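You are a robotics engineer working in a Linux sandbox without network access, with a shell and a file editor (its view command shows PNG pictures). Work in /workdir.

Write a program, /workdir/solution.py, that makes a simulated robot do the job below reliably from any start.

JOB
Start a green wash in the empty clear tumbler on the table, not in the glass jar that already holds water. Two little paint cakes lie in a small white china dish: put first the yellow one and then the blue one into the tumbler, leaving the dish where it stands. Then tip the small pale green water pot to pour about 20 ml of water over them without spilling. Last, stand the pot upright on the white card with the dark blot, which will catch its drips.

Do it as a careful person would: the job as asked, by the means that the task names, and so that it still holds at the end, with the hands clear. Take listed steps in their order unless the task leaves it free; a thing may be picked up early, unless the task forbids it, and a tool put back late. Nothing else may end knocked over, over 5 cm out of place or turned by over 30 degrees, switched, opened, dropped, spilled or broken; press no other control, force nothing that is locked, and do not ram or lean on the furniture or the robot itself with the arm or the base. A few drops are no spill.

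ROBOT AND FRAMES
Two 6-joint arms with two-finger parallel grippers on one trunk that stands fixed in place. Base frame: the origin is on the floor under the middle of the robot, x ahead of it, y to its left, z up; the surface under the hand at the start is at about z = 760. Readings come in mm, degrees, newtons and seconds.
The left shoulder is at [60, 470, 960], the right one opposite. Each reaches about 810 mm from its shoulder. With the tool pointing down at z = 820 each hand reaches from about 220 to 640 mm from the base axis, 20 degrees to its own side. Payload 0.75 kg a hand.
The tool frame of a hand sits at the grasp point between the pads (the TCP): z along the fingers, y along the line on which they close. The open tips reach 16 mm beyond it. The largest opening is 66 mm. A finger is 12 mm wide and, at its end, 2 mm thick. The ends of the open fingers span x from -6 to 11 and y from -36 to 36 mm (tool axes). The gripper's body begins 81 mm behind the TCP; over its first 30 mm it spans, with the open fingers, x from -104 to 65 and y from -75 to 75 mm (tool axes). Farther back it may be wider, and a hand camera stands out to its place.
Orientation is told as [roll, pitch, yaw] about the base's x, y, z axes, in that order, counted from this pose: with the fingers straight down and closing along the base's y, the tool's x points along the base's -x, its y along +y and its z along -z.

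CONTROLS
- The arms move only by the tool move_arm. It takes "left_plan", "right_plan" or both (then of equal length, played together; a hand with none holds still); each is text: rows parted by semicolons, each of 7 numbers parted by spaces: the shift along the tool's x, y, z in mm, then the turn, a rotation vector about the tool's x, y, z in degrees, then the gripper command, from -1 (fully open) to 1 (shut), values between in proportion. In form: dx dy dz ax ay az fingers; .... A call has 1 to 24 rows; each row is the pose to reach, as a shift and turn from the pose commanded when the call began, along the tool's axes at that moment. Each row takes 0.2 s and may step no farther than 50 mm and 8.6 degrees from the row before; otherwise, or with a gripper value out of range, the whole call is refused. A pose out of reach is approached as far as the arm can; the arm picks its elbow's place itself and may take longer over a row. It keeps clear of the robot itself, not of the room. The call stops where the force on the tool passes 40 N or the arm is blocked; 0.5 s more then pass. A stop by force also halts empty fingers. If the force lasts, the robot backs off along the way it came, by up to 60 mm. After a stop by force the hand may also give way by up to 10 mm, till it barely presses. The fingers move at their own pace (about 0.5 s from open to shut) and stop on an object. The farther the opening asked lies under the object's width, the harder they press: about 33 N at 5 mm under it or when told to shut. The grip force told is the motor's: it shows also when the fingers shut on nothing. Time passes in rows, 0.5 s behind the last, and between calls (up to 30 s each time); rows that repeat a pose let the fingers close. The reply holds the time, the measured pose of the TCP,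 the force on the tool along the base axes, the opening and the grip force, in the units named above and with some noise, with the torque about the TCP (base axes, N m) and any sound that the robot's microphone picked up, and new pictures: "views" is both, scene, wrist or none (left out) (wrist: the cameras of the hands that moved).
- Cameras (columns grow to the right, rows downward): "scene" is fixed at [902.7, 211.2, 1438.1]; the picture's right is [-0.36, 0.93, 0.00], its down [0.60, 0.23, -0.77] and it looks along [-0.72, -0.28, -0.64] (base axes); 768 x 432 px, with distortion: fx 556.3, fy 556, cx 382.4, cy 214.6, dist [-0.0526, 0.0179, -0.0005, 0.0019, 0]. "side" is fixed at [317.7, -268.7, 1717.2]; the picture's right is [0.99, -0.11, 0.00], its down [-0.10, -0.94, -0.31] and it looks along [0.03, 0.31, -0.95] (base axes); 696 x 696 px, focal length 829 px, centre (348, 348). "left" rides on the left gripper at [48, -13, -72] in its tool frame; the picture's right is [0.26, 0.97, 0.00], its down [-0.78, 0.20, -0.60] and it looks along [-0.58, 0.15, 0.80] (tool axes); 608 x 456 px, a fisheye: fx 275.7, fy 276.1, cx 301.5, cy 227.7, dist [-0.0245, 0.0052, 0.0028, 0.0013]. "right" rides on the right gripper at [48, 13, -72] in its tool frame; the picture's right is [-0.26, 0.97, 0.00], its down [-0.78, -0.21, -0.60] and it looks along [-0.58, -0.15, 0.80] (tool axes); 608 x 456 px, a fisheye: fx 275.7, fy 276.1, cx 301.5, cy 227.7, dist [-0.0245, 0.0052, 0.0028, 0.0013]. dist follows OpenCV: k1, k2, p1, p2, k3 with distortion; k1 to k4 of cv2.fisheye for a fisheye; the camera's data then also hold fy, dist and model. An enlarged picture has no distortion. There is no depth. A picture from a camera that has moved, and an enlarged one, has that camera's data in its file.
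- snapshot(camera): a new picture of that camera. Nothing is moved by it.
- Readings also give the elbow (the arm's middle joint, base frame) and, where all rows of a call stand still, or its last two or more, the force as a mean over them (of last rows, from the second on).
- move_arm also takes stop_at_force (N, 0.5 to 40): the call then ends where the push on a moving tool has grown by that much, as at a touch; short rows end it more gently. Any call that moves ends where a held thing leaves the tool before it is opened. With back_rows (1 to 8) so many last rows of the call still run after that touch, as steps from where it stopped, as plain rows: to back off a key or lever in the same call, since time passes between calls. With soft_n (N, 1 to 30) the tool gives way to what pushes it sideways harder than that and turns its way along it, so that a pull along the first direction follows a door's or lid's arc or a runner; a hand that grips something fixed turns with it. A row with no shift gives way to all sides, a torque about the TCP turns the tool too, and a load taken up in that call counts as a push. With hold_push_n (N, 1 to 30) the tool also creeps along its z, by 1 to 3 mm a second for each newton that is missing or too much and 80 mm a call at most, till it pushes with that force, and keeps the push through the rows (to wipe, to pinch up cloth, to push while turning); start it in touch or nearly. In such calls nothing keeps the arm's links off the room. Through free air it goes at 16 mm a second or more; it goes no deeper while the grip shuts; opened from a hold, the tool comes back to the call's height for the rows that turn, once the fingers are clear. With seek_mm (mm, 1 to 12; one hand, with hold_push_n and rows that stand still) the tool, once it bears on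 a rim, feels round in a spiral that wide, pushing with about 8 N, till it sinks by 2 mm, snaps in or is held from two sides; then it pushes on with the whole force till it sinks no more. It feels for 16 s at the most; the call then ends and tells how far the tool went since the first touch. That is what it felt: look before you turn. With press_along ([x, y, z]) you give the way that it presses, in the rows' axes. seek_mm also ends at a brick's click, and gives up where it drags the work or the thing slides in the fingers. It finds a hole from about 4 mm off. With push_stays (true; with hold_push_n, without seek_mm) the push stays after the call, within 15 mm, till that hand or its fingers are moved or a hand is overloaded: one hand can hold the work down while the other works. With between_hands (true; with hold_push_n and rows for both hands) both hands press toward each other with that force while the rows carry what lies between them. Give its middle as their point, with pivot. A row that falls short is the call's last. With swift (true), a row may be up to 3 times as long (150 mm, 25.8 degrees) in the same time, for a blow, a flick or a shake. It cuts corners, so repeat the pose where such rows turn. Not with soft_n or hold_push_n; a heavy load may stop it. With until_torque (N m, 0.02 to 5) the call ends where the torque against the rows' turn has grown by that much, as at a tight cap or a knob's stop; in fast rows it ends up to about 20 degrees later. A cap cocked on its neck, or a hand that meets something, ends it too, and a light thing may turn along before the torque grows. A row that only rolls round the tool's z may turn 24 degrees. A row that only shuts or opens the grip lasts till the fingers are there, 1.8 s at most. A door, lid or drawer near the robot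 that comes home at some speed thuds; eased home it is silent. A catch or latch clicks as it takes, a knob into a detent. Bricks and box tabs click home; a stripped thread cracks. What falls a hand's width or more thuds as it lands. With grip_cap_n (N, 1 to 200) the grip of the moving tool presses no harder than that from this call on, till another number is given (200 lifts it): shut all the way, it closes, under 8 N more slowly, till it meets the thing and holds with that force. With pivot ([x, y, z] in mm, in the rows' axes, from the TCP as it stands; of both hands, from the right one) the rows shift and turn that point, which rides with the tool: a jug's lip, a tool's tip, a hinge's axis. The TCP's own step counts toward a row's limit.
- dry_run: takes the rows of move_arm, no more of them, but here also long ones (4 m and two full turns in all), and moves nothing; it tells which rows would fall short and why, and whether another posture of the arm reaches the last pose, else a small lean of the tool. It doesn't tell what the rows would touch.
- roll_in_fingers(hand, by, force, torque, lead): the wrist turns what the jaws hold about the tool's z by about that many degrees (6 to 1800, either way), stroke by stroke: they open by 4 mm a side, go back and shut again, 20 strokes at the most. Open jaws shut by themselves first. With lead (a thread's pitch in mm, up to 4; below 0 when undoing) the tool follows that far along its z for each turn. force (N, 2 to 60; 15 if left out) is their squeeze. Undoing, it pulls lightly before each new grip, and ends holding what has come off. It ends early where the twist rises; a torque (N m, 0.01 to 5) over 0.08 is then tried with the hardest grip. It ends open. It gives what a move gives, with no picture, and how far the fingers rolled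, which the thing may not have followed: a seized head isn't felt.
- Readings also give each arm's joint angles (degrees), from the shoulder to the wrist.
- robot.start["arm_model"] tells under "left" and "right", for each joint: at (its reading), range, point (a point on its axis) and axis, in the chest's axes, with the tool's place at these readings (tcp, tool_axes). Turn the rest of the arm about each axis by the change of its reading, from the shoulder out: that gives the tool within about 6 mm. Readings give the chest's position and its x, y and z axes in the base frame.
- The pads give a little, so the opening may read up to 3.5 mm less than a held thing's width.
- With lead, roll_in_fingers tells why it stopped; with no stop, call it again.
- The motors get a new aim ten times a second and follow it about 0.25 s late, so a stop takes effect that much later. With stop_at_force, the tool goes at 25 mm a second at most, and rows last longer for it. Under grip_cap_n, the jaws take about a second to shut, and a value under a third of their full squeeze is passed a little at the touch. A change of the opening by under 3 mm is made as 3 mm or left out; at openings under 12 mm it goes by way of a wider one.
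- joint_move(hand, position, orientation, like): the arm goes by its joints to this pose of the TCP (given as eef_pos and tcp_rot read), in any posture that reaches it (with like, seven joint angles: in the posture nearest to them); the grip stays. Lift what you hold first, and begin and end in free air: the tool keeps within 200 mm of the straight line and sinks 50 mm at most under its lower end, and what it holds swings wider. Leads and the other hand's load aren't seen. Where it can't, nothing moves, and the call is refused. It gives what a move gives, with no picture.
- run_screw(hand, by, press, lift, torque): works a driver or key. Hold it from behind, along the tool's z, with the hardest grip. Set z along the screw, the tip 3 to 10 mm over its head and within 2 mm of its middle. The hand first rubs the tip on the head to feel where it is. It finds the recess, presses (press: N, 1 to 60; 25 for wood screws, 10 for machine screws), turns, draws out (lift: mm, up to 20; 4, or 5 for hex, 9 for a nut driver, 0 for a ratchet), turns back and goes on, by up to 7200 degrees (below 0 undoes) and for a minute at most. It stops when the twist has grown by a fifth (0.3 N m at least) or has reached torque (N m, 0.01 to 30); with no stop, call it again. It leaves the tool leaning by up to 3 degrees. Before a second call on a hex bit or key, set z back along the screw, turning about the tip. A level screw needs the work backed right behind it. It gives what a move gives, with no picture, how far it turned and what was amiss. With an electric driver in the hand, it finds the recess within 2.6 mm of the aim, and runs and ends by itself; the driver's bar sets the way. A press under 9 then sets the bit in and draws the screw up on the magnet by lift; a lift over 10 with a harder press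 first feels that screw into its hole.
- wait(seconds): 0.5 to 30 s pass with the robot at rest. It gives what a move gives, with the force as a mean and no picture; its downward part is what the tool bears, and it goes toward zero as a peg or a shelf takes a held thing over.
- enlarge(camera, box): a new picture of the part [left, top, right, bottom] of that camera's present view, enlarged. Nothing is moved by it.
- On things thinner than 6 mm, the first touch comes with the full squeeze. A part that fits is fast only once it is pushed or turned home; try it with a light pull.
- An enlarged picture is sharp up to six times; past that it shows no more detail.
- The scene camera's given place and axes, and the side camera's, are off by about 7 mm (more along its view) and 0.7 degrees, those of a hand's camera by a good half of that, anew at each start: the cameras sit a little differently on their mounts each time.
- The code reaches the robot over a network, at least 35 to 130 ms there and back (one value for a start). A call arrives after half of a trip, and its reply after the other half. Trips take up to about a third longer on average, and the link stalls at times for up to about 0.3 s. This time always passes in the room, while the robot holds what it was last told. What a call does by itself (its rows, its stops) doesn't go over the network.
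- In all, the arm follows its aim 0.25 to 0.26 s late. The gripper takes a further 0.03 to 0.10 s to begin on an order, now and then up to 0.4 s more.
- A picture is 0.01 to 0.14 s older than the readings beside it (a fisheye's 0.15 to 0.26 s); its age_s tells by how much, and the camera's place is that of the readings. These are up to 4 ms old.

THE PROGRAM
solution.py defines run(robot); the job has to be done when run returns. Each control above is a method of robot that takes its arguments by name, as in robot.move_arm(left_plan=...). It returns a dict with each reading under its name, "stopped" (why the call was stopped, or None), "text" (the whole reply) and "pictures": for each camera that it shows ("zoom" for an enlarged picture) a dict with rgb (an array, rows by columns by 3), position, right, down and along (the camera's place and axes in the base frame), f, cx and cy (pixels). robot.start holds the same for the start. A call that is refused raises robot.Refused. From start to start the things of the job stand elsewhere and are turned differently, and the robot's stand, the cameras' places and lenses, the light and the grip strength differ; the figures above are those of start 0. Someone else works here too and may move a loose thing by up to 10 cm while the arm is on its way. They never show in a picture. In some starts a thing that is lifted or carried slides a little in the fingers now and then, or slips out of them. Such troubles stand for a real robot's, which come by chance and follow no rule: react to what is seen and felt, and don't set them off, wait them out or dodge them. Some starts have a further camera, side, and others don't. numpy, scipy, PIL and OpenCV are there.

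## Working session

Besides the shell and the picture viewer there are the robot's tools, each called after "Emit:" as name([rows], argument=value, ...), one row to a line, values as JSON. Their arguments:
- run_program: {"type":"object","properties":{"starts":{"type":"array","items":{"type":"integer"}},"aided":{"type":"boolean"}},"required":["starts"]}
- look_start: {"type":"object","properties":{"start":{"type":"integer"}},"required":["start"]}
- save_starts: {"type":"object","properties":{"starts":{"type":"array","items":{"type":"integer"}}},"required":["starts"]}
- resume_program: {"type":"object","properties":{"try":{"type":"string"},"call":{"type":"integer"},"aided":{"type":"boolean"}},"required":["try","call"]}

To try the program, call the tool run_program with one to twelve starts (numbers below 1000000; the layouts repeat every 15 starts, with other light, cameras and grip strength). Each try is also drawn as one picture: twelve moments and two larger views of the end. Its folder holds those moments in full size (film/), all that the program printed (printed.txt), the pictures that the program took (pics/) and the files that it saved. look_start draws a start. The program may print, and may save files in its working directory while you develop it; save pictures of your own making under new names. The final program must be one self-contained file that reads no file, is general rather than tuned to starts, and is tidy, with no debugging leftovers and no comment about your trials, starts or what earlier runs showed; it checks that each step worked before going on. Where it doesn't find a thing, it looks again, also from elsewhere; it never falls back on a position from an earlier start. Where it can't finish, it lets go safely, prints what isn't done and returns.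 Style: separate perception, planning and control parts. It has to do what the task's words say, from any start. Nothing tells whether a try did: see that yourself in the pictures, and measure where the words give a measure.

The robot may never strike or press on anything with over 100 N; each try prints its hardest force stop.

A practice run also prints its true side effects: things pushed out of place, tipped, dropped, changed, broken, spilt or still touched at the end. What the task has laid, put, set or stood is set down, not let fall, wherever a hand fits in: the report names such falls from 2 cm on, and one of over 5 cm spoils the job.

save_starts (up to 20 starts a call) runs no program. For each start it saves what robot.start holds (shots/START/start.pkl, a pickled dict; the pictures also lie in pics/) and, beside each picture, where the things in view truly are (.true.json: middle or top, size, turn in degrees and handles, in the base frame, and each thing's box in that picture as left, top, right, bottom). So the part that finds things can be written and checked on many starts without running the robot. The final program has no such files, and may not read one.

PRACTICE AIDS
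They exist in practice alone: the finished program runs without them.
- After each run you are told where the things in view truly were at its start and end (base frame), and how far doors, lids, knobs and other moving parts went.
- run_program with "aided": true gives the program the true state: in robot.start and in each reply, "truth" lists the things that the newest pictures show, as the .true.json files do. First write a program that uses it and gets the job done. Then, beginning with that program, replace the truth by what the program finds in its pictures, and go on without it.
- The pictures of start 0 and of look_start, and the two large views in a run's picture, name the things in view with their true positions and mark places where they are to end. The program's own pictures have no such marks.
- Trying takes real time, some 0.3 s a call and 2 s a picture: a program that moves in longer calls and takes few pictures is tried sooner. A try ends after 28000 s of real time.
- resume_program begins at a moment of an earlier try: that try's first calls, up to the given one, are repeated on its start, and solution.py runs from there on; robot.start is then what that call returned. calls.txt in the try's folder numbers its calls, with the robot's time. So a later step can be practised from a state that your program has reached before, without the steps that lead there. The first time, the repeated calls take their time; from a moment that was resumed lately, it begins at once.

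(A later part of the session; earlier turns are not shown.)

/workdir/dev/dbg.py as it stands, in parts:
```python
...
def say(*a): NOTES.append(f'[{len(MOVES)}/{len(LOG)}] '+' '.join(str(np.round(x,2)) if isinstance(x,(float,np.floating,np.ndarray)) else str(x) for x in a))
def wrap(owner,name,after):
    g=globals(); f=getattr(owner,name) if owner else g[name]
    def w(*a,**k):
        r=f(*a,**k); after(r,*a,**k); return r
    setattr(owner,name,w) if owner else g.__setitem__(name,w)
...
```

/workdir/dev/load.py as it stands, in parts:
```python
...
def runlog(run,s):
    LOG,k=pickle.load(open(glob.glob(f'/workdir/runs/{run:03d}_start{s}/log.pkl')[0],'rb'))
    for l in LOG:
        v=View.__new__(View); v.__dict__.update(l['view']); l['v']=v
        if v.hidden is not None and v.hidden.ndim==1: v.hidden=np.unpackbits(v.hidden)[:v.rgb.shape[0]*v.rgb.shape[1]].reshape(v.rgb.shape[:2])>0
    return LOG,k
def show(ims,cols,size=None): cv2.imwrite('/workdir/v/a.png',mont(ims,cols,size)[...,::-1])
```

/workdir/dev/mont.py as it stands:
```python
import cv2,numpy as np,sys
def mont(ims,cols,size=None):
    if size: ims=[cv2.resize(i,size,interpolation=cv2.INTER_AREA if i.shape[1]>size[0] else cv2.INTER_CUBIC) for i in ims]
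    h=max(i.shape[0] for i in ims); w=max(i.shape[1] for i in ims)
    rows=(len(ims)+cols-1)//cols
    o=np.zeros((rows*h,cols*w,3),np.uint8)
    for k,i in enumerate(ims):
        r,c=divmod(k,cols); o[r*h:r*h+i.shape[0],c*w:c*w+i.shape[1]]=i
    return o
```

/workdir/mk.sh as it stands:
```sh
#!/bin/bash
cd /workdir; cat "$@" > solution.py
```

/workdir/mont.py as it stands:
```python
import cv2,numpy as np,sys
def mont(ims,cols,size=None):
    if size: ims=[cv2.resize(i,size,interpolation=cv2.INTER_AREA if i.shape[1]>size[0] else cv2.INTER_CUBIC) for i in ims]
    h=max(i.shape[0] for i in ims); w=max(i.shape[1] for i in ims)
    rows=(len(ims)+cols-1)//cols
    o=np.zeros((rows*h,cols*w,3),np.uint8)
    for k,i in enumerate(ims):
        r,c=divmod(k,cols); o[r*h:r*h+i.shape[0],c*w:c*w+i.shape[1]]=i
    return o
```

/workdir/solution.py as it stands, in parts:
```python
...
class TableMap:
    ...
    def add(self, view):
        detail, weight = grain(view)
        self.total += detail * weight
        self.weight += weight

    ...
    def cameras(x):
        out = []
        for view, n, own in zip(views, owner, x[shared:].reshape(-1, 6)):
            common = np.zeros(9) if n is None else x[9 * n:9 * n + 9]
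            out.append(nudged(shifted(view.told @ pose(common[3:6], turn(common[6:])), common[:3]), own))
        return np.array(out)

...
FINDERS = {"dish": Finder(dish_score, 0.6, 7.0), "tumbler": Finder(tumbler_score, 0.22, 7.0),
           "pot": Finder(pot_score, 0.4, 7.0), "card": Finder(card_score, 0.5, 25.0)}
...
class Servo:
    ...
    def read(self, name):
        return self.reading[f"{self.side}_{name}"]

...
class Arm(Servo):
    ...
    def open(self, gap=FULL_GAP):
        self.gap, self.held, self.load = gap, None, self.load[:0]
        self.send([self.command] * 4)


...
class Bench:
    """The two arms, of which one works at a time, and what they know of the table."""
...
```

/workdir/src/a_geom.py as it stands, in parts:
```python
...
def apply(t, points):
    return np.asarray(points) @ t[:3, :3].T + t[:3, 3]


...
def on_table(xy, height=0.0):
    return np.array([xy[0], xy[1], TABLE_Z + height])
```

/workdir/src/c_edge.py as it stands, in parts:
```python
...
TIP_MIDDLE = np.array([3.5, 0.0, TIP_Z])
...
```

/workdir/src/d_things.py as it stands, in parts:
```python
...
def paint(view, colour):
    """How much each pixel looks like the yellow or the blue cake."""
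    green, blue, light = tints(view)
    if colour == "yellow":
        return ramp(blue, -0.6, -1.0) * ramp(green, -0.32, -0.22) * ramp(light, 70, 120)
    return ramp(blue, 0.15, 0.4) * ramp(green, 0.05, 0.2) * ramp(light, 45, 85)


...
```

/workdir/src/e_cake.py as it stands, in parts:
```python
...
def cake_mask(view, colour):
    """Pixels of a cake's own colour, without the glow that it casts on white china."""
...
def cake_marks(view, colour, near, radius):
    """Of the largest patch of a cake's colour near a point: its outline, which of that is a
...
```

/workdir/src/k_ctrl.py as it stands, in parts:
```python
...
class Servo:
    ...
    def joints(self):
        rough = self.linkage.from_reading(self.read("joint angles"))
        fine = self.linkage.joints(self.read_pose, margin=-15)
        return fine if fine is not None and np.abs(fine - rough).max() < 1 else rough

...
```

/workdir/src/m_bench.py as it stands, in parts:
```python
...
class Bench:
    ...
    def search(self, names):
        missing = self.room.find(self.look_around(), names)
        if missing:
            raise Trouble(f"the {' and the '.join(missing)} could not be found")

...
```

```bash
cd /workdir && cat > dev/inj2.py <<'EOF'

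# ---- falsified places (dev only)
LAYS={0:(483,-3),1:(419,74),2:(338,45),3:(286,230),4:(539,85),5:(493,3),6:(451,80),7:(484,50),8:(370,-6),9:(400,-14),10:(407,10),11:(487,-1),12:(354,78),13:(470,67),14:(337,39)}
POTS={0:(471,-132),1:(530,-172),2:(440,-54),3:(438,167),4:(511,-57),5:(488,-94),6:(492,-29),7:(489,-167),8:(475,-142),9:(479,-122),10:(536,-143),11:(542,-132),12:(461,-47),13:(487,-86),14:(418,-74)}
INJ=dict(lay=None,done=set())
PLAN={0:[('survey','dish',(-60,-70)),('pot lifted','tumbler',(-30,90)),('poured','card',(20,20))],
      1:[('yellow held','tumbler',(-70,-60)),('gauged','pot',(-30,80)),('poured','card',(-50,-80))],
      2:[('gauged','pot',(70,-60)),('blue held','tumbler',(14,-10)),('yellow in','blue cake',(80,-50))],
      5:[('survey','tumbler',(-90,30)),('yellow in','pot',(-30,30)),('carried','tumbler',(12,-9))],
      7:[('blue aside','dish',(14,12)),('gauged','pot',(9,-9)),('poured','card',(90,30))],
      8:[('blue aside','dish',(-40,60)),('carried','tumbler',(40,-30)),('stood','card',(40,0))],
      9:[('survey','card',(-60,-60)),('survey','pot',(-20,-90)),('yellow held','tumbler',(25,25))],
      12:[('survey','dish',(25,0)),('pot lifted','tumbler',(20,-20)),('gauged','pot',(-25,-20))]}
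def moment(name):
    b=INJ['bench']
    for k,(when,thing,d) in enumerate(PLAN.get(INJ['lay'],[])):
        if when==name and k not in INJ['done']:
            INJ['done'].add(k); D=b.places if thing in FINDERS else b.last_known
            D[thing]=D[thing]+d; say('INJECT',name,thing,d)
_survey=Bench.survey
def survey(self):
    _survey(self); P=self.places
    INJ['lay']=min(LAYS,key=lambda k:np.linalg.norm(P['tumbler']-LAYS[k])+np.linalg.norm(P['pot']-POTS[k])); say('LAYOUT',INJ['lay'],list(self.room.cameras))
    if INJ['lay'] in (0,1,2,7,8): self.room.cameras.pop('side',None)
    INJ['bench']=self; moment('survey')
Bench.survey=survey
wrap(Cakes,'grip',lambda r,c,colour,*a:moment(colour+' held') if colour=='yellow' or 'yellow cake' in c.bench.last_known else None)
wrap(Bench,'set_down',lambda r,b,*a,**k:moment('blue aside'))
wrap(Cakes,'put_in',lambda r,c,colour:moment(colour+' in'))
wrap(Pot,'gauge',lambda r,p:moment('poured' if p.poured else 'gauged'))
wrap(Pot,'pick',lambda r,p,*a:moment('pot lifted'))
wrap(Pot,'carry',lambda r,p,*a:moment('carried'))
wrap(Pot,'stand',lambda r,p:moment('stood'))
EOF
./mk.sh src/*.py dev/dbg.py dev/inj2.py; python3 -c "import ast;ast.parse(open('solution.py').read())"
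```

```text
(no output)
```

Emit:
run_program(starts=[36,21,26,45,46,47,50,52,53,54,57])

```text
start 36: the program ran to its end; ended at 335 s after 187 calls; force stops 0; side effects: none; picture: runs/040_start36/film.png
truly, at the start (base frame, mm): lemon yellow cake middle [420.0, 201.0, 768.0], turned -90.0 degrees; spare rinsing glass middle [451.0, 80.0, 806.0], turned 120.0 degrees; cobalt blue cake middle [431.0, 190.0, 776.0], turned -92.0 degrees; celadon water pot middle [492.0, -29.0, 787.0], turned -85.0 degrees; blotted card middle [343.0, -131.0, 761.0], turned 143.0 degrees; china tinting dish middle [425.0, 200.0, 772.0], turned -90.0 degrees
truly, at the end (base frame, mm): lemon yellow cake middle [446.0, 84.0, 776.0], turned -44.0 degrees; spare rinsing glass middle [451.0, 80.0, 806.0], turned 120.0 degrees; cobalt blue cake middle [447.0, 85.0, 784.0], turned 135.0 degrees; celadon water pot middle [342.0, -131.0, 789.0], turned -71.0 degrees; blotted card middle [343.0, -131.0, 761.0], turned 143.0 degrees; embosser lever middle [617.0, -410.0, 969.0], turned to -0.0 degrees (shut 0.0, open 50.0); china tinting dish middle [425.0, 200.0, 772.0], turned -90.0 degrees; watercolour block middle [582.0, 535.0, 765.0], turned -87.0 degrees
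truly, parts that move: right ribbon tab turns from 0 (shut) to 50 (open) degrees: -1 at the start, -1 to -1 on the way, -1 at the end; embosser lever turns from 0 (shut) to 50 (open) degrees: -0 at the start, -0 to -0 on the way, -0 at the end; embossing die slides from 0 (shut) to 12 (open) mm: 0 at the start, 0 to 0 on the way, 0 at the end; left ribbon tab turns from 0 (shut) to 50 (open) degrees: -0 at the start, -0 to -0 on the way, -0 at the end
Done: both cakes and about 21 ml of water are in the tumbler, and the pot is on the card.

start 21: the program ran to its end; ended at 338 s after 188 calls; force stops 0; side effects: none; picture: runs/040_start21/film.png
truly, at the start (base frame, mm): lemon yellow cake middle [420.0, 201.0, 768.0], turned -90.0 degrees; spare rinsing glass middle [451.0, 80.0, 806.0], turned 120.0 degrees; cobalt blue cake middle [431.0, 190.0, 776.0], turned -92.0 degrees; celadon water pot middle [492.0, -29.0, 787.0], turned -85.0 degrees; blotted card middle [343.0, -131.0, 761.0], turned 143.0 degrees; china tinting dish middle [425.0, 200.0, 772.0], turned -90.0 degrees
truly, at the end (base frame, mm): lemon yellow cake middle [445.0, 86.0, 776.0], turned -46.0 degrees; spare rinsing glass middle [451.0, 80.0, 806.0], turned 120.0 degrees; cobalt blue cake middle [445.0, 86.0, 784.0], turned 141.0 degrees; celadon water pot middle [345.0, -130.0, 789.0], turned -73.0 degrees; blotted card middle [343.0, -131.0, 761.0], turned 143.0 degrees; embosser lever middle [617.0, -410.0, 969.0], turned to -0.0 degrees (shut 0.0, open 50.0); china tinting dish middle [425.0, 200.0, 772.0], turned -90.0 degrees; watercolour block middle [582.0, 535.0, 765.0], turned -87.0 degrees
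truly, parts that move: brass hook turns from 0 (shut) to 80 (open) degrees: -0 at the start, -0 to -0 on the way, -0 at the end; embosser lever turns from 0 (shut) to 50 (open) degrees: -0 at the start, -0 to -0 on the way, -0 at the end; embossing die slides from 0 (shut) to 12 (open) mm: 0 at the start, 0 to 0 on the way, 0 at the end; right ribbon tab turns from 0 (shut) to 50 (open) degrees: -1 at the start, -1 to -1 on the way, -1 at the end; left ribbon tab turns from 0 (shut) to 50 (open) degrees: -0 at the start, -0 to -0 on the way, -0 at the end; brass drawer pull turns from 0 (shut) to 85 (open) degrees: 0 at the start, 0 to 0 on the way, 0 at the end
Done: both cakes and about 21 ml of water are in the tumbler, and the pot is on the card.

start 26: the program ran to its end; ended at 349 s after 188 calls; force stops 0; side effects: none; picture: runs/040_start26/film.png
truly, at the start (base frame, mm): lemon yellow cake middle [470.0, 151.0, 768.0], turned -90.0 degrees; spare rinsing glass middle [487.0, -1.0, 806.0], turned 67.0 degrees; cobalt blue cake middle [480.0, 140.0, 776.0], turned -92.0 degrees; celadon water pot middle [542.0, -132.0, 787.0], turned -138.0 degrees; blotted card middle [399.0, -224.0, 761.0], turned 3.0 degrees; china tinting dish middle [475.0, 150.0, 772.0], turned -90.0 degrees
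truly, at the end (base frame, mm): lemon yellow cake middle [497.0, 4.0, 776.0], turned -175.0 degrees; spare rinsing glass middle [487.0, -1.0, 806.0], turned 67.0 degrees; cobalt blue cake middle [490.0, -16.0, 776.0], turned -164.0 degrees; celadon water pot middle [398.0, -221.0, 789.0], turned -128.0 degrees; blotted card middle [399.0, -224.0, 761.0], turned 3.0 degrees; embosser lever middle [667.0, -460.0, 969.0], turned to -0.0 degrees (shut 0.0, open 50.0)
truly, parts that move: right ribbon tab turns from 0 (shut) to 50 (open) degrees: -1 at the start, -1 to -1 on the way, -1 at the end; embosser lever turns from 0 (shut) to 50 (open) degrees: -0 at the start, -0 to -0 on the way, -0 at the end; left ribbon tab turns from 0 (shut) to 50 (open) degrees: -0 at the start, -0 to -0 on the way, -0 at the end; embossing die slides from 0 (shut) to 12 (open) mm: 0 at the start, 0 to 0 on the way, 0 at the end
Done: both cakes and about 21 ml of water are in the tumbler, and the pot is on the card.

start 45: the program ran to its end; ended at 271 s after 141 calls; force stops 0; side effects: none; picture: runs/040_start45/film.png
truly, at the start (base frame, mm): lemon yellow cake middle [420.0, 201.0, 768.0], turned -90.0 degrees; spare rinsing glass middle [483.0, -3.0, 806.0], turned 97.0 degrees; cobalt blue cake middle [430.0, 190.0, 776.0], turned -92.0 degrees; celadon water pot middle [471.0, -132.0, 787.0], turned 164.0 degrees; blotted card middle [375.0, -214.0, 761.0], turned 96.0 degrees; china tinting dish middle [425.0, 200.0, 772.0], turned -90.0 degrees; embosser lever middle [617.0, -410.0, 969.0], turned to -0.0 degrees (shut 0.0, open 50.0); trial card middle [607.0, -135.0, 761.0], turned -94.0 degrees
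truly, at the end (base frame, mm): lemon yellow cake middle [492.0, -14.0, 776.0], turned -46.0 degrees; spare rinsing glass middle [483.0, -3.0, 806.0], turned 97.0 degrees; cobalt blue cake middle [499.0, 9.0, 780.0], turned -31.0 degrees; celadon water pot middle [374.0, -212.0, 789.0], turned 165.0 degrees; blotted card middle [375.0, -214.0, 761.0], turned 95.0 degrees; embosser lever middle [617.0, -410.0, 969.0], turned to -0.0 degrees (shut 0.0, open 50.0); china tinting dish middle [425.0, 200.0, 772.0], turned -91.0 degrees
truly, parts that move: embosser lever turns from 0 (shut) to 50 (open) degrees: -0 at the start, -0 to -0 on the way, -0 at the end; embossing die slides from 0 (shut) to 12 (open) mm: 0 at the start, 0 to 0 on the way, 0 at the end; brass hook turns from 0 (shut) to 80 (open) degrees: -0 at the start, -0 to -0 on the way, -0 at the end; right ribbon tab turns from 0 (shut) to 50 (open) degrees: -1 at the start, -1 to -1 on the way, -1 at the end; left ribbon tab turns from 0 (shut) to 50 (open) degrees: -0 at the start, -0 to -0 on the way, -0 at the end
Done: both cakes and about 21 ml of water are in the tumbler, and the pot is on the card.

start 46: the program ran to its end; ended at 382 s after 194 calls; force stops 0; side effects: none; picture: runs/040_start46/film.png
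truly, at the start (base frame, mm): lemon yellow cake middle [520.0, 201.0, 768.0], turned -90.0 degrees; spare rinsing glass middle [419.0, 74.0, 806.0], turned 163.0 degrees; cobalt blue cake middle [530.0, 190.0, 776.0], turned -92.0 degrees; celadon water pot middle [530.0, -172.0, 787.0], turned -67.0 degrees; blotted card middle [411.0, -115.0, 761.0], turned 119.0 degrees; china tinting dish middle [525.0, 200.0, 772.0], turned -90.0 degrees
truly, at the end (base frame, mm): lemon yellow cake middle [417.0, 77.0, 776.0], turned 132.0 degrees; spare rinsing glass middle [419.0, 74.0, 806.0], turned 163.0 degrees; cobalt blue cake middle [433.0, 62.0, 780.0], turned 134.0 degrees; celadon water pot middle [412.0, -114.0, 789.0], turned -57.0 degrees; blotted card middle [411.0, -115.0, 761.0], turned 119.0 degrees
truly, parts that move: right ribbon tab turns from 0 (shut) to 50 (open) degrees: -1 at the start, -1 to -1 on the way, -1 at the end; supply drawer slides from 0 (shut) to 320 (open) mm: 0 at the start, 0 to 0 on the way, 0 at the end; embosser lever turns from 0 (shut) to 50 (open) degrees: -0 at the start, -0 to -0 on the way, -0 at the end; embossing die slides from 0 (shut) to 12 (open) mm: 0 at the start, 0 to 0 on the way, 0 at the end
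Trying again: the tumbler has been moved.
Trying again: the pot has been moved.
Done: both cakes and about 20 ml of water are in the tumbler, and the pot is on the card.

start 47: the program ran to its end; ended at 398 s after 209 calls; force stops 0; side effects: none; picture: runs/040_start47/film.png
truly, at the start (base frame, mm): lemon yellow cake middle [370.0, 151.0, 768.0], turned -90.0 degrees; spare rinsing glass middle [338.0, 45.0, 806.0], turned -76.0 degrees; cobalt blue cake middle [380.0, 140.0, 776.0], turned -92.0 degrees; celadon water pot middle [440.0, -54.0, 787.0], turned -117.0 degrees; blotted card middle [351.0, -229.0, 761.0], turned 147.0 degrees; china tinting dish middle [375.0, 150.0, 772.0], turned -90.0 degrees; quill pen middle [534.0, 189.0, 763.0], turned -91.0 degrees; brown pencil stub middle [546.0, 183.0, 762.0], turned -92.0 degrees; fine red brush middle [559.0, 189.0, 761.0], turned -91.0 degrees; dip pen middle [575.0, 178.0, 764.0], turned -90.0 degrees; natural sponge middle [625.0, 275.0, 779.0]; slant palette middle [626.0, 183.0, 772.0], turned -90.0 degrees; cut glass dish middle [625.0, 278.0, 774.0], turned -90.0 degrees; gamboge lump middle [636.0, 170.0, 776.0], turned -90.0 degrees; wooden cover middle [625.0, 181.0, 763.0], turned -90.0 degrees; right ribbon tab middle [628.0, 116.0, 763.0], turned to -1.0 degrees (shut 0.0, open 50.0)
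truly, at the end (base frame, mm): lemon yellow cake middle [334.0, 50.0, 776.0], turned -55.0 degrees; spare rinsing glass middle [338.0, 45.0, 806.0], turned -75.0 degrees; cobalt blue cake middle [334.0, 50.0, 784.0], turned 124.0 degrees; celadon water pot middle [373.0, -74.0, 787.0], turned -111.0 degrees; blotted card middle [351.0, -229.0, 761.0], turned 147.0 degrees; embosser lever middle [567.0, -460.0, 969.0], turned to -0.0 degrees (shut 0.0, open 50.0); watercolour block middle [532.0, 485.0, 765.0], turned -87.0 degrees; mop brush middle [485.0, 720.0, 765.0], turned 88.0 degrees; embossing die middle [632.0, -460.0, 817.0], slid to 0.0 (shut 0.0, open 12.0)
truly, parts that move: right ribbon tab turns from 0 (shut) to 50 (open) degrees: -1 at the start, -1 to -1 on the way, -1 at the end; embosser lever turns from 0 (shut) to 50 (open) degrees: -0 at the start, -0 to -0 on the way, -0 at the end; embossing die slides from 0 (shut) to 12 (open) mm: 0 at the start, 0 to 0 on the way, 0 at the end; left ribbon tab turns from 0 (shut) to 50 (open) degrees: -0 at the start, -0 to -0 on the way, -0 at the end; brass hook turns from 0 (shut) to 80 (open) degrees: -0 at the start, -0 to -0 on the way, -0 at the end
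Trying again: the tumbler has been moved.
Trying again: the pot has been moved.
Trying again: the pot has slid too far in the fingers.
Trying again: the right arm was stopped: stopped in row 8 (right hand): the held thing left the tool; the commanded pose is now the measured one.
Trying again: the pot is not made out in the fingers.
Trying again: the pot is not made out in the fingers.
Trying again: the pot is not made out in the fingers.
Trying again: the pot is not made out in the fingers.
Not done: pour the water; stand the pot on the card; take the hands away (the pot has slid too far in the fingers).

start 50: the program ran to its end; ended at 362 s after 208 calls; force stops 0; side effects: none; picture: runs/040_start50/film.png
truly, at the start (base frame, mm): lemon yellow cake middle [420.0, 201.0, 768.0], turned -90.0 degrees; spare rinsing glass middle [493.0, 3.0, 806.0], turned -166.0 degrees; cobalt blue cake middle [430.0, 190.0, 776.0], turned -92.0 degrees; celadon water pot middle [488.0, -94.0, 787.0], turned -113.0 degrees; blotted card middle [371.0, -165.0, 761.0], turned -111.0 degrees; china tinting dish middle [425.0, 200.0, 772.0], turned -90.0 degrees; quill pen middle [584.0, 239.0, 763.0], turned -91.0 degrees; brown pencil stub middle [596.0, 233.0, 762.0], turned -92.0 degrees; embosser lever middle [617.0, -410.0, 969.0], turned to -0.0 degrees (shut 0.0, open 50.0); trial card middle [624.0, -135.0, 761.0], turned -94.0 degrees; fine red brush middle [609.0, 239.0, 761.0], turned -91.0 degrees; dip pen middle [625.0, 228.0, 764.0], turned -90.0 degrees
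truly, at the end (base frame, mm): lemon yellow cake middle [498.0, -3.0, 776.0], turned -42.0 degrees; spare rinsing glass middle [493.0, 3.0, 806.0], turned -166.0 degrees; cobalt blue cake middle [513.0, 4.0, 781.0], turned 111.0 degrees; celadon water pot middle [370.0, -167.0, 789.0], turned -110.0 degrees; blotted card middle [371.0, -165.0, 761.0], turned -111.0 degrees; embosser lever middle [617.0, -410.0, 969.0], turned to -0.0 degrees (shut 0.0, open 50.0); watercolour block middle [582.0, 535.0, 765.0], turned -87.0 degrees; china tinting dish middle [425.0, 200.0, 772.0], turned -90.0 degrees
truly, parts that move: embosser lever turns from 0 (shut) to 50 (open) degrees: -0 at the start, -0 to -0 on the way, -0 at the end; right ribbon tab turns from 0 (shut) to 50 (open) degrees: -1 at the start, -1 to -1 on the way, -1 at the end; embossing die slides from 0 (shut) to 12 (open) mm: 0 at the start, 0 to 0 on the way, 0 at the end; left ribbon tab turns from 0 (shut) to 50 (open) degrees: -0 at the start, -0 to -0 on the way, -0 at the end; brass hook turns from 0 (shut) to 80 (open) degrees: -0 at the start, -0 to -0 on the way, -0 at the end
Trying again: the tumbler has been moved.
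Trying again: the tumbler has been moved.
Done: both cakes and about 19 ml of water are in the tumbler, and the pot is on the card.

start 52: the program ran to its end; ended at 334 s after 175 calls; force stops 0; side effects: none; picture: runs/040_start52/film.png
truly, at the start (base frame, mm): lemon yellow cake middle [420.0, 201.0, 768.0], turned -90.0 degrees; spare rinsing glass middle [484.0, 50.0, 806.0], turned -140.0 degrees; cobalt blue cake middle [430.0, 190.0, 776.0], turned -92.0 degrees; celadon water pot middle [489.0, -167.0, 787.0], turned -155.0 degrees; blotted card middle [320.0, -171.0, 761.0], turned -129.0 degrees; china tinting dish middle [425.0, 200.0, 772.0], turned -90.0 degrees; quill pen middle [584.0, 239.0, 763.0], turned -91.0 degrees; brown pencil stub middle [596.0, 233.0, 762.0], turned -92.0 degrees; fine red brush middle [609.0, 239.0, 761.0], turned -91.0 degrees; dip pen middle [625.0, 228.0, 764.0], turned -90.0 degrees
truly, at the end (base frame, mm): lemon yellow cake middle [473.0, 63.0, 776.0], turned 137.0 degrees; spare rinsing glass middle [484.0, 50.0, 806.0], turned -140.0 degrees; cobalt blue cake middle [485.0, 36.0, 776.0], turned -46.0 degrees; celadon water pot middle [324.0, -169.0, 789.0], turned -145.0 degrees; blotted card middle [320.0, -171.0, 761.0], turned -130.0 degrees; embosser lever middle [617.0, -410.0, 969.0], turned to -0.0 degrees (shut 0.0, open 50.0); china tinting dish middle [425.0, 200.0, 772.0], turned -90.0 degrees; watercolour block middle [582.0, 535.0, 765.0], turned -87.0 degrees
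truly, parts that move: right ribbon tab turns from 0 (shut) to 50 (open) degrees: -1 at the start, -1 to -1 on the way, -1 at the end; embosser lever turns from 0 (shut) to 50 (open) degrees: -0 at the start, -0 to -0 on the way, -0 at the end; embossing die slides from 0 (shut) to 12 (open) mm: 0 at the start, 0 to 0 on the way, 0 at the end; left ribbon tab turns from 0 (shut) to 50 (open) degrees: -0 at the start, -0 to -0 on the way, -0 at the end
Done: both cakes and about 20 ml of water are in the tumbler, and the pot is on the card.

start 53: the program ran to its end; ended at 473 s after 246 calls; force stops 0; side effects: none; picture: runs/040_start53/film.png
truly, at the start (base frame, mm): lemon yellow cake middle [470.0, 151.0, 768.0], turned -90.0 degrees; spare rinsing glass middle [370.0, -6.0, 806.0], turned 5.0 degrees; cobalt blue cake middle [480.0, 140.0, 776.0], turned -92.0 degrees; celadon water pot middle [475.0, -142.0, 787.0], turned -93.0 degrees; blotted card middle [349.0, -144.0, 761.0], turned 94.0 degrees; china tinting dish middle [475.0, 150.0, 772.0], turned -90.0 degrees; quill pen middle [634.0, 189.0, 763.0], turned -91.0 degrees; brown pencil stub middle [646.0, 183.0, 762.0], turned -92.0 degrees; fine red brush middle [659.0, 189.0, 761.0], turned -91.0 degrees
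truly, at the end (base frame, mm): lemon yellow cake middle [368.0, -3.0, 776.0], turned 122.0 degrees; spare rinsing glass middle [370.0, -6.0, 806.0], turned 5.0 degrees; cobalt blue cake middle [376.0, -10.0, 784.0], turned 90.0 degrees; celadon water pot middle [468.0, -174.0, 787.0], turned -90.0 degrees; blotted card middle [349.0, -144.0, 761.0], turned 94.0 degrees; embosser lever middle [667.0, -460.0, 969.0], turned to -0.0 degrees (shut 0.0, open 50.0)
truly, parts that move: right ribbon tab turns from 0 (shut) to 50 (open) degrees: -1 at the start, -1 to -1 on the way, -1 at the end; embosser lever turns from 0 (shut) to 50 (open) degrees: -0 at the start, -0 to -0 on the way, -0 at the end; embossing die slides from 0 (shut) to 12 (open) mm: 0 at the start, 0 to 0 on the way, 0 at the end; supply drawer slides from 0 (shut) to 320 (open) mm: 0 at the start, 0 to 0 on the way, 0 at the end
Trying again: the tumbler has been moved.
Trying again: the card is not made out.
Trying again: the card is not made out.
Trying again: the card is not made out.
Trying again: the card is not made out.
Not done: stand the pot on the card; take the hands away (the card is not made out).

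start 54: the program ran to its end; ended at 364 s after 200 calls; force stops 0; side effects: none; picture: runs/040_start54/film.png
truly, at the start (base frame, mm): lemon yellow cake middle [470.0, 151.0, 768.0], turned -90.0 degrees; spare rinsing glass middle [400.0, -14.0, 806.0], turned -40.0 degrees; cobalt blue cake middle [480.0, 140.0, 776.0], turned -92.0 degrees; celadon water pot middle [479.0, -122.0, 787.0], turned 24.0 degrees; blotted card middle [372.0, -177.0, 761.0], turned 60.0 degrees; china tinting dish middle [475.0, 150.0, 772.0], turned -90.0 degrees; trial card middle [590.0, -185.0, 761.0], turned -94.0 degrees; supply drawer middle [532.0, -150.0, 665.0], slid to 0.0 (shut 0.0, open 320.0)
truly, at the end (base frame, mm): lemon yellow cake middle [398.0, -14.0, 776.0], turned 127.0 degrees; spare rinsing glass middle [400.0, -14.0, 806.0], turned -40.0 degrees; cobalt blue cake middle [412.0, -29.0, 781.0], turned 130.0 degrees; celadon water pot middle [371.0, -177.0, 789.0], turned 36.0 degrees; blotted card middle [372.0, -177.0, 761.0], turned 60.0 degrees; embosser lever middle [667.0, -460.0, 969.0], turned to -0.0 degrees (shut 0.0, open 50.0)
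truly, parts that move: supply drawer slides from 0 (shut) to 320 (open) mm: 0 at the start, 0 to 0 on the way, 0 at the end; right ribbon tab turns from 0 (shut) to 50 (open) degrees: -1 at the start, -1 to -1 on the way, -1 at the end; embosser lever turns from 0 (shut) to 50 (open) degrees: -0 at the start, -0 to -0 on the way, -0 at the end; left ribbon tab turns from 0 (shut) to 50 (open) degrees: -0 at the start, -0 to -0 on the way, -0 at the end
Trying again: the tumbler has been moved.
Done: both cakes and about 19 ml of water are in the tumbler, and the pot is on the card.

start 57: the program ran to its end; ended at 379 s after 207 calls; force stops 1, the hardest at 40 N; side effects: none; picture: runs/040_start57/film.png
truly, at the start (base frame, mm): lemon yellow cake middle [470.0, 151.0, 768.0], turned -90.0 degrees; spare rinsing glass middle [354.0, 78.0, 806.0], turned 122.0 degrees; cobalt blue cake middle [480.0, 140.0, 776.0], turned -92.0 degrees; celadon water pot middle [461.0, -47.0, 787.0], turned -78.0 degrees; blotted card middle [395.0, -182.0, 761.0], turned -162.0 degrees; china tinting dish middle [475.0, 150.0, 772.0], turned -90.0 degrees; trial card middle [586.0, -185.0, 761.0], turned -94.0 degrees; quill pen middle [634.0, 189.0, 763.0], turned -91.0 degrees; brown pencil stub middle [646.0, 183.0, 762.0], turned -92.0 degrees
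truly, at the end (base frame, mm): lemon yellow cake middle [353.0, 83.0, 776.0], turned 127.0 degrees; spare rinsing glass middle [354.0, 78.0, 806.0], turned 122.0 degrees; cobalt blue cake middle [355.0, 71.0, 784.0], turned 131.0 degrees; celadon water pot middle [394.0, -184.0, 789.0], turned -58.0 degrees; blotted card middle [395.0, -182.0, 761.0], turned -162.0 degrees; embosser lever middle [667.0, -460.0, 969.0], turned to -0.0 degrees (shut 0.0, open 50.0)
truly, parts that move: right ribbon tab turns from 0 (shut) to 50 (open) degrees: -1 at the start, -1 to -1 on the way, -1 at the end; embosser lever turns from 0 (shut) to 50 (open) degrees: -0 at the start, -0 to -0 on the way, -0 at the end; embossing die slides from 0 (shut) to 12 (open) mm: 0 at the start, 0 to 0 on the way, 0 at the end
Trying again: the left arm was stopped: stopped in row 4 (left hand): the force on the tool passed its limit at 40 N (the readings are from after the stop); the commanded pose is now the measured one.
Trying again: the pot has been moved.
Done: both cakes and about 19 ml of water are in the tumbler, and the pot is on the card.
```

```bash
cd /workdir; echo 45; grep -vE "glide|rim|  pot " runs/040_start45/notes.txt | cut -c1-170 | head -40; echo 57; grep -B8 -A6 STOP runs/040_start57/notes.txt | cut -c1-170
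```

```text
45
[0/0] ===== survey clock 0.0 cpu 0.49
[10/4] find [] {'dish': array([424., 199.]), 'tumbler': array([484.,  -2.]), 'pot': array([ 473., -130.]), 'card': array([ 377., -208.])}
[10/4] LAYOUT 0 ['scene', 'side']
[10/4] INJECT survey dish (-60, -70)
[10/4] ===== <lambda> clock 20.3 cpu 25.08
[12/7] rescale 36.87
[15/12] cake yellow [421.08 200.91 768.03] long [-0.    1.    0.01] up [ 0.03 -0.01  1.  ] 0.27
[15/12] cake blue None 0.27
[15/12] plan grip [421.77 199.91 766.07] x [-0.  1.  0.] z [-0.03 -0.   -1.  ] 16.0
[19/15] cake yellow [421.19 200.96 767.84] long [-0.01  1.    0.02] up [ 0.03 -0.02  1.  ] 0.27
[19/15] cake blue [431.5  189.88 775.73] long [0.03 1.   0.01] up [ 0.21 -0.02  0.98] 0.19
[23/15] shut 15.0 tips [422.45 211.32 767.93]
[25/15] plan release [489.2   -8.35 816.99] x [-0.65  0.72 -0.26] z [ 0.17 -0.19 -0.97]
[27/17] plan release [488.61  -8.51 816.99] x [-0.64  0.72 -0.26] z [ 0.17 -0.19 -0.97]
[32/18] open 21.0 tips [488.48  -7.35 815.93]
[35/18] open 66.0 tips [479.6    1.53 885.33]
[37/20] paint yellow 404.94
[37/20] ===== <lambda> clock 102.9 cpu 38.82
[41/25] cake blue [437.45 192.74 776.26] long [0.07 1.   0.07] up [ 0.98 -0.08  0.18] 0.19
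[41/25] cake yellow None 0.19
[41/25] plan grip [437.08 192.77 778.3 ] x [0.08 1.   0.  ] z [ 0.18 -0.01 -0.98] 8.0
[45/28] cake blue [437.72 192.37 776.94] long [0.06 1.   0.06] up [ 0.96 -0.07  0.27] 0.16
[45/28] cake yellow None 0.16
[51/28] shut 7.8 tips [435.51 193.54 777.98]
[53/28] plan release [490.01  -9.88 810.1 ] x [-0.64  0.72 -0.26] z [ 0.17 -0.19 -0.97]
[55/30] plan release [489.85  -9.99 810.1 ] x [-0.64  0.72 -0.26] z [ 0.17 -0.19 -0.97]
[60/31] open 13.2 tips [490.18 -10.1  808.85]
[63/31] open 66.0 tips [480.1    1.31 890.55]
[65/33] paint blue 156.17
[65/33] ===== pour clock 160.8 cpu 50.55
[68/36] pot [ 472.25 -131.71  760.  ] tilt 0.0 sup 0.82 from guess [-0.89 -0.7   0.  ] 0.0
[68/36] level 34.81 (array([28.44,  0.  , -0.01]), 30, 30, np.float64(0.03))
[71/39] pot [ 472.26 -132.35  760.  ] tilt 0.0 sup 0.91 from guess [ 0.01 -0.64  0.  ] 0.0
[73/41] pot [ 472.24 -132.08  760.  ] tilt 0.0 sup 0.92 from guess [-0.02  0.27  0.  ] 0.0
[75/41] shut 46.2 tips [ 473.05 -121.6   777.91]
[76/41] INJECT pot lifted tumbler (-30, 90)
[77/43] MOVED tumbler [453.76  87.11] [483.76  -2.89]
[77/44] pot [ 470.98 -129.93  794.34] tilt 1.91 sup 0.74 from guess [-1.12 -0.28 -0.79] 1.49
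[79/47] pot [477.94 -81.09 799.87] tilt 0.55 sup 0.71 from guess [ 0.04 -0.05  0.35] 0.28
[80/47] tip (np.float64(79.59127107905542), -1, 0.08) to 0 got 0.33 lip [480.24 -64.11 901.51] clock 203.2
57
[27/15] plan set down [483.09 139.55 803.48] [516.79  87.17 801.79] [516.79  87.17 763.79]
[28/15] glide [483.09 139.55 803.48] miss [ 0.7  -0.63 -0.13] 0.1 F [2.4, -2.0, -8.4]
[29/15] glide [516.79  87.17 801.79] miss [ 1.01 -0.6  -0.13] 0.21 F [-26.8, 20.8, -0.2]
[31/16] glide [516.79  87.17 769.79] miss [-4.57  2.62 -5.12] 0.81 F [-26.3, 18.9, 2.7]
[32/16] glide [516.79  87.17 769.79] miss [ 0.03 -0.3   0.31] 0.18 F [-25.6, 18.4, 1.0]
[33/16] glide [516.79  87.17 761.79] miss [ 1.11 -1.06  1.63] 0.57 F [-12.4, 9.1, 4.6]
[34/16] open 36.8 tips [517.89  86.1  763.41]
[36/16] open 65.8 tips [516.41  87.13 871.98]
[37/16] STOP stopped in row 4 (left hand): the force on the tool passed its limit at 40 N (the readings are from after the stop); the commanded pose is now the measured o
[37/16] TROUBLE the left arm was stopped: stopped in row 4 (left hand): the force on the tool passed its limit at 40 N (the readings are from after the stop); the command
[39/16] open 65.8 tips [516.05  88.2  879.29]
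[39/16] RECOVERED
[42/18] rim white_edge [476.54 148.6 ] 36.99 0.98
[44/22] rim white_edge [476.44 148.36] 36.93 0.95
[44/22] cake yellow [472.18 149.39 768.2 ] long [-0.01  1.    0.03] up [ 0.04 -0.03  1.  ] 0.31
```

```bash
cd /workdir && awk '/===== pour/,0' runs/040_start47/notes.txt | awk '/\] pot /{split($1,a,"]"); if(a[1]==last){n++; if(n>1) next} else n=0; last=a[1]} {print}' | cut -c1-150 | head -90
```

```text
[97/47] ===== pour clock 236.3 cpu 65.29
[100/50] pot [440.17 -54.37 760.  ] tilt 0.0 sup 0.88 from guess [-0.03  0.27  0.  ] 0.0
[100/50] level 35.1 (array([28.64,  0.01, -0.01]), 29, 29, np.float64(0.02))
[100/50] INJECT gauged pot (70, -60)
[103/52] MOVED pot [ 510.17 -114.37] [441.17 -50.37]
[103/52] TROUBLE the pot has been moved
[105/52] open 66.1 tips [ 510.74 -107.31  889.56]
[105/52] RECOVERED
[108/55] pot [440.02 -54.62 760.  ] tilt 0.0 sup 0.91 from guess [-1.15 -4.25  0.  ] 0.0
[108/55] level 35.24 (array([28.66,  0.01, -0.01]), 27, 27, np.float64(0.03))
[111/58] pot [440.26 -55.02 760.  ] tilt 0.0 sup 0.97 from guess [ 0.24 -0.4   0.  ] 0.0
[112/58] glide [439.31 -44.93 822.22] miss [-1.   -0.78 -0.3 ] 0.35 F [3.0, 2.2, 5.0]
[113/60] pot [440.18 -54.86 760.  ] tilt 0.0 sup 0.97 from guess [-0.08  0.16  0.  ] 0.0
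[114/60] glide [439.23 -44.77 777.22] miss [-0.71  0.4   1.54] 0.35 F [-13.6, -8.3, 6.6]
[115/60] glide [439.23 -44.77 777.22] miss [ 1.1   0.36 -0.03] 0.44 F [-12.7, -9.7, 5.0]
[116/60] shut 45.9 tips [441.31 -44.02 777.27]
[117/60] glide [441.31 -44.02 815.27] miss [ 0.56 -0.75 -2.17] 0.35 F [-3.4, -1.7, -8.9]
[118/63] pot [442.04 -52.4  771.9 ] tilt 0.57 sup 0.95 from guess [  0.8   -2.53 -25.21] 0.28
[118/63] pot [431.57 -48.76 774.43] tilt 15.09 sup 0.6 from guess [-18.02   7.52 -10.41] 19.19
[119/63] glide [442.02 -43.72 808.63] miss [0.16 0.41 1.44] 0.26 F [1.1, -1.6, 5.0]
[120/63] glide [442.02 -43.72 808.63] miss [-0.53  0.01  0.44] 0.14 F [6.7, 3.4, -1.0]
[121/63] glide [442.02 -43.72 800.63] miss [1.05 0.64 2.17] 0.28 F [-14.5, -9.5, 6.4]
[122/63] open 66.1 tips [443.22 -43.21 800.77]
[122/63] TROUBLE the pot has slid too far in the fingers
[125/63] open 66.1 tips [445.83 -55.8  882.68]
[125/63] RECOVERED
[128/66] pot [442.38 -51.39 760.  ] tilt 0.0 sup 0.94 from guess [-2.33  1.38  0.  ] 0.0
[128/66] level 35.1 (array([28.57,  0.01, -0.01]), 29, 29, np.float64(0.03))
[131/69] pot [442.89 -51.49 760.  ] tilt 0.0 sup 0.98 from guess [ 0.51 -0.1   0.  ] 0.0
[132/69] glide [443.34 -41.36 822.22] miss [-2.42 -2.34 -3.43] 0.54 F [1.4, -0.8, 5.1]
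[133/71] pot [442.5  -52.91 760.  ] tilt 0.0 sup 0.76 from guess [-0.39 -1.42  0.  ] 0.0
[134/71] glide [442.94 -42.79 777.22] miss [ 0.19 -0.3   0.97] 0.24 F [-8.4, -7.9, 4.8]
[135/71] shut 45.9 tips [444.22 -41.61 778.71]
[136/71] glide [444.22 -41.61 816.71] miss [ 0.14  0.   -3.1 ] 0.22 F [-0.7, 0.5, -9.8]
[137/74] pot [442.88 -49.39 795.63] tilt 1.27 sup 0.86 from guess [ 0.22 -1.36 -0.72] 0.69
[138/74] STOP stopped in row 8 (right hand): the held thing left the tool; the commanded pose is now the measured one
[138/74] TROUBLE the right arm was stopped: stopped in row 8 (right hand): the held thing left the tool; the commanded pose is now the measured one
[139/74] RECOVERED
[140/77] pot [361.87 -33.86 798.86] tilt 0.14 sup 0.0 from guess [0. 0. 0.] 0.0
[140/77] pot [356.85 -16.02 792.66] tilt 19.3 sup 0.0 from guess [0. 0. 0.] 0.0
[140/77] TROUBLE the pot is not made out in the fingers
[141/77] RECOVERED
[142/80] pot [362.05 -33.73 798.97] tilt 0.15 sup 0.0 from guess [0. 0. 0.] 0.0
[142/80] pot [357.03 -15.89 792.78] tilt 19.32 sup 0.0 from guess [0. 0. 0.] 0.0
[142/80] TROUBLE the pot is not made out in the fingers
[143/80] RECOVERED
[144/83] pot [362.38 -33.54 799.09] tilt 0.21 sup 0.0 from guess [0. 0. 0.] 0.0
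[144/83] pot [357.37 -15.7  792.89] tilt 19.31 sup 0.0 from guess [0. 0. 0.] 0.0
[144/83] TROUBLE the pot is not made out in the fingers
[145/83] RECOVERED
[146/86] pot [362.54 -33.37 799.23] tilt 0.23 sup 0.0 from guess [0. 0. 0.] 0.0
[146/86] pot [357.53 -15.52 793.04] tilt 19.33 sup 0.0 from guess [0. 0. 0.] 0.0
[146/86] TROUBLE the pot is not made out in the fingers
[147/86] RECOVERED
[148/89] pot [362.63 -33.29 799.21] tilt 0.25 sup 0.0 from guess [0. 0. 0.] 0.0
[148/89] pot [357.61 -15.45 793.02] tilt 19.33 sup 0.0 from guess [0. 0. 0.] 0.0
[148/89] plan set down [361.66 -23.72 856.68] [390.64 -67.67 850.25] [390.64 -67.67 812.25]
[149/89] glide [361.66 -23.72 856.68] miss [ 0.17  0.16 -4.32] 0.3 F [-1.0, 0.5, -9.6]
[150/89] glide [390.64 -67.67 850.25] miss [-0.6  -0.2  -2.22] 0.38 F [-14.1, -7.8, 2.0]
[152/90] glide [390.64 -67.67 818.25] miss [-2.35 -1.06 -1.26] 0.48 F [2.8, 1.3, 4.3]
[153/90] glide [390.64 -67.67 818.25] miss [0.77 0.18 0.74] 0.16 F [-8.0, -5.2, -2.2]
[154/90] glide [390.64 -67.67 810.25] miss [0.48 0.36 1.06] 0.51 F [6.7, 2.9, 5.4]
[155/90] open 26.0 tips [390.   -68.02 809.62]
[157/90] open 66.1 tips [392.64 -66.49 900.35]
[157/90] TROUBLE the pot has slid too far in the fingers
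[157/90] ===== withdraw clock 390.6 cpu 101.99
[159/90] open 66.1 tips [392.63 -66.26 901.1 ]
[159/90] RECOVERED
```

```bash
cd /workdir && awk '/===== put_on_card/,0' runs/040_start53/notes.txt | grep -v glide | cut -c1-150 | head -50; cat > v/t35.py <<'EOF'
exec(open('/workdir/dev/load.py').read())
L,k=runlog(40,47); M=k['moves']
import re
for i in range(136,142): print(i+1,M[i]['gap'],re.search('right_gripper_force: (.*)',M[i]['text']).group(1),round(M[i]['t']-M[i]['t0'],1),apply(M[i]['pose'],TIP_MIDDLE))
ims=[L[74]['v'].rgb,L[75]['v'].rgb]
L,k=runlog(40,57); M=k['moves']
for i in range(35,41): print(i+1,M[i]['before'].round(),M[i]['after'].round(),M[i]['F'],len(M[i]['cmds']),round(M[i]['t']-M[i]['t0'],1))
m=M[36]; print([np.round(KIN['left'].joints(c,-30)) for c in m['cmds'][:6]] if 0 else [np.round(c[:3,3]) for c in m['cmds']])
L,k=runlog(40,45)
print([(i,l['tag']) for i,l in enumerate(L[:16])])
Z=[l['v'] for l in L[:15] if l['tag']=='zoom']
near=on_table([425,200],12)
for z in Z[1:]:
    print(cake_marks(z,'blue',near,45) is None, cake_mask(z,'blue').sum(), (paint(z,'blue')>.5).sum(), z.gain)
    ims.append(z.rgb)
show(ims,3,(460,400))
EOF
python3 v/t35.py
```

```text
[122/70] ===== put_on_card clock 314.0 cpu 77.92
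[123/73] pot [398.53 -78.31 852.33] tilt 0.23 sup 0.9 from guess [-0.06  0.02 -0.28] 0.11
[125/75] card [ 350.78 -143.51] 93 0.45
[125/75] TROUBLE the card is not made out
[126/75] RECOVERED
[127/78] pot [ 349.25 -134.79  798.97] tilt 0.49 sup 0.56 from guess [ 0.71  0.17 -1.19] 0.28
[129/80] card [ 350.78 -141.51] 93 0.46
[129/80] TROUBLE the card is not made out
[130/80] RECOVERED
[131/82] plan set down [ 345.2  -127.27  817.16] [ 318.34 -247.77  816.95] [ 318.34 -247.77  778.95]
[138/83] open 65.8 tips [ 319.16 -246.52  776.8 ]
[140/83] open 65.8 tips [ 319.6  -246.08  884.12]
[155/90] find [] {'dish': array([475.76, 151.93]), 'tumbler': array([371.1 ,  -3.88]), 'card': array([ 351., -138.]), 'pot': array([ 322.29, -257.65])
[157/93] pot [ 323.18 -256.9   760.  ] tilt 0.0 sup 0.94 from guess [0.89 0.75 0.  ] 0.0
[157/93] card [ 349. -142.] 93 0.76
[159/96] pot [ 322.99 -257.27  760.  ] tilt 0.0 sup 0.98 from guess [-0.2  -0.37  0.  ] 0.0
[161/98] pot [ 322.99 -257.19  760.  ] tilt 0.0 sup 0.98 from guess [0.   0.08 0.  ] 0.0
[163/98] shut 46.2 tips [ 317.86 -247.67  776.86]
[165/101] pot [ 322.84 -255.39  798.44] tilt 1.91 sup 0.8 from guess [ 0.52 -0.02 -0.55] 2.02
[167/103] card [ 351. -142.] 93 0.46
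[167/103] TROUBLE the card is not made out
[168/103] RECOVERED
[169/106] pot [ 348.98 -143.47  797.77] tilt 1.49 sup 0.62 from guess [-2.14 -0.55 -1.76] 1.07
[171/108] card [ 351. -142.] 93 0.46
[171/108] TROUBLE the card is not made out
[172/108] RECOVERED
[173/111] pot [ 348.87 -139.71  799.65] tilt 0.5 sup 0.55 from guess [ 0.31 -0.36  0.05] 0.41
[175/113] card [ 351. -142.] 93 0.46
[175/113] TROUBLE the card is not made out
[175/113] ===== withdraw clock 447.6 cpu 118.91
[176/113] RECOVERED
[177/115] plan set down [ 343.14 -130.98  816.98] [ 465.12 -160.47  816.9 ] [ 465.12 -160.47  778.9 ]
[183/116] open 66.0 tips [ 465.93 -159.26  778.07]
[185/116] open 66.0 tips [ 468.64 -157.72  884.37]
137 45.9 33.5 1.0 [444.61 -41.49 814.04]
138 4.2 33.0 4.9 [360.69 -23.53 818.56]
139 4.2 32.6 1.0 [360.79 -23.43 818.66]
140 4.2 32.9 1.0 [360.79 -23.43 818.66]
141 4.2 32.8 3.1 [360.92 -24.28 818.25]
142 4.2 32.7 1.0 [361.02 -24.18 818.35]
36 [ -37.   56.   33.   -6.   89. -122.] [ -37.   56.   33.   -6.   89. -122.] [-21.3, 15.6, -4.6] 4 2.2
37 [ -37.   56.   33.   -6.   89. -122.] [ -37.   54.   34.   -6.   89. -119.] [-25.1, 18.4, -4.5] 13 1.2
38 [ -37.   54.   34.   -6.   89. -119.] [ -37.   54.   34.   -6.   89. -119.] [-21.4, 16.4, -3.6] 2 1.0
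39 [ -37.   54.   34.   -6.   89. -119.] [ -37.   54.   34.   -6.   89. -119.] [-18.9, 14.0, -2.4] 4 1.3
40 [ -37.   54.   34.   -6.   89. -119.] [-37.  42.  57.  -4.  80. -59.] [21.0, -16.7, -0.2] 13 3.2
41 [-37.  42.  57.  -4.  80. -59.] [-37.  28.  83.  -2.  70.   0.] [16.6, -13.6, -0.7] 13 3.2
[array([520.,  93., 924.]), array([519.,  95., 924.]), array([517.,  98., 925.]), array([514., 101., 926.]), array([512., 106., 927.]), array([508., 111., 927.]), array([504., 115., 928.]), array([500., 120., 928.]), array([496., 124., 928.]), array([493., 128., 928.]), array([491., 130., 928.]), array([490., 131., 928.]), array([490., 131., 928.])]
[(0, 'look'), (1, 'look'), (2, 'look'), (3, 'look'), (4, 'look'), (5, 'zoom'), (6, 'zoom'), (7, 'look'), (8, 'zoom'), (9, 'look'), (10, 'fixed'), (11, 'zoom'), (12, 'look'), (13, 'look'), (14, 'zoom'), (15, 'look')]
True 1763 1719 [0.93 0.9  0.87]
True 1875 1847 [1.07 1.05 1.02]
False 9680 9299 [0.99 0.96 0.93]
False 8314 7739 [0.97 0.93 0.87]
```

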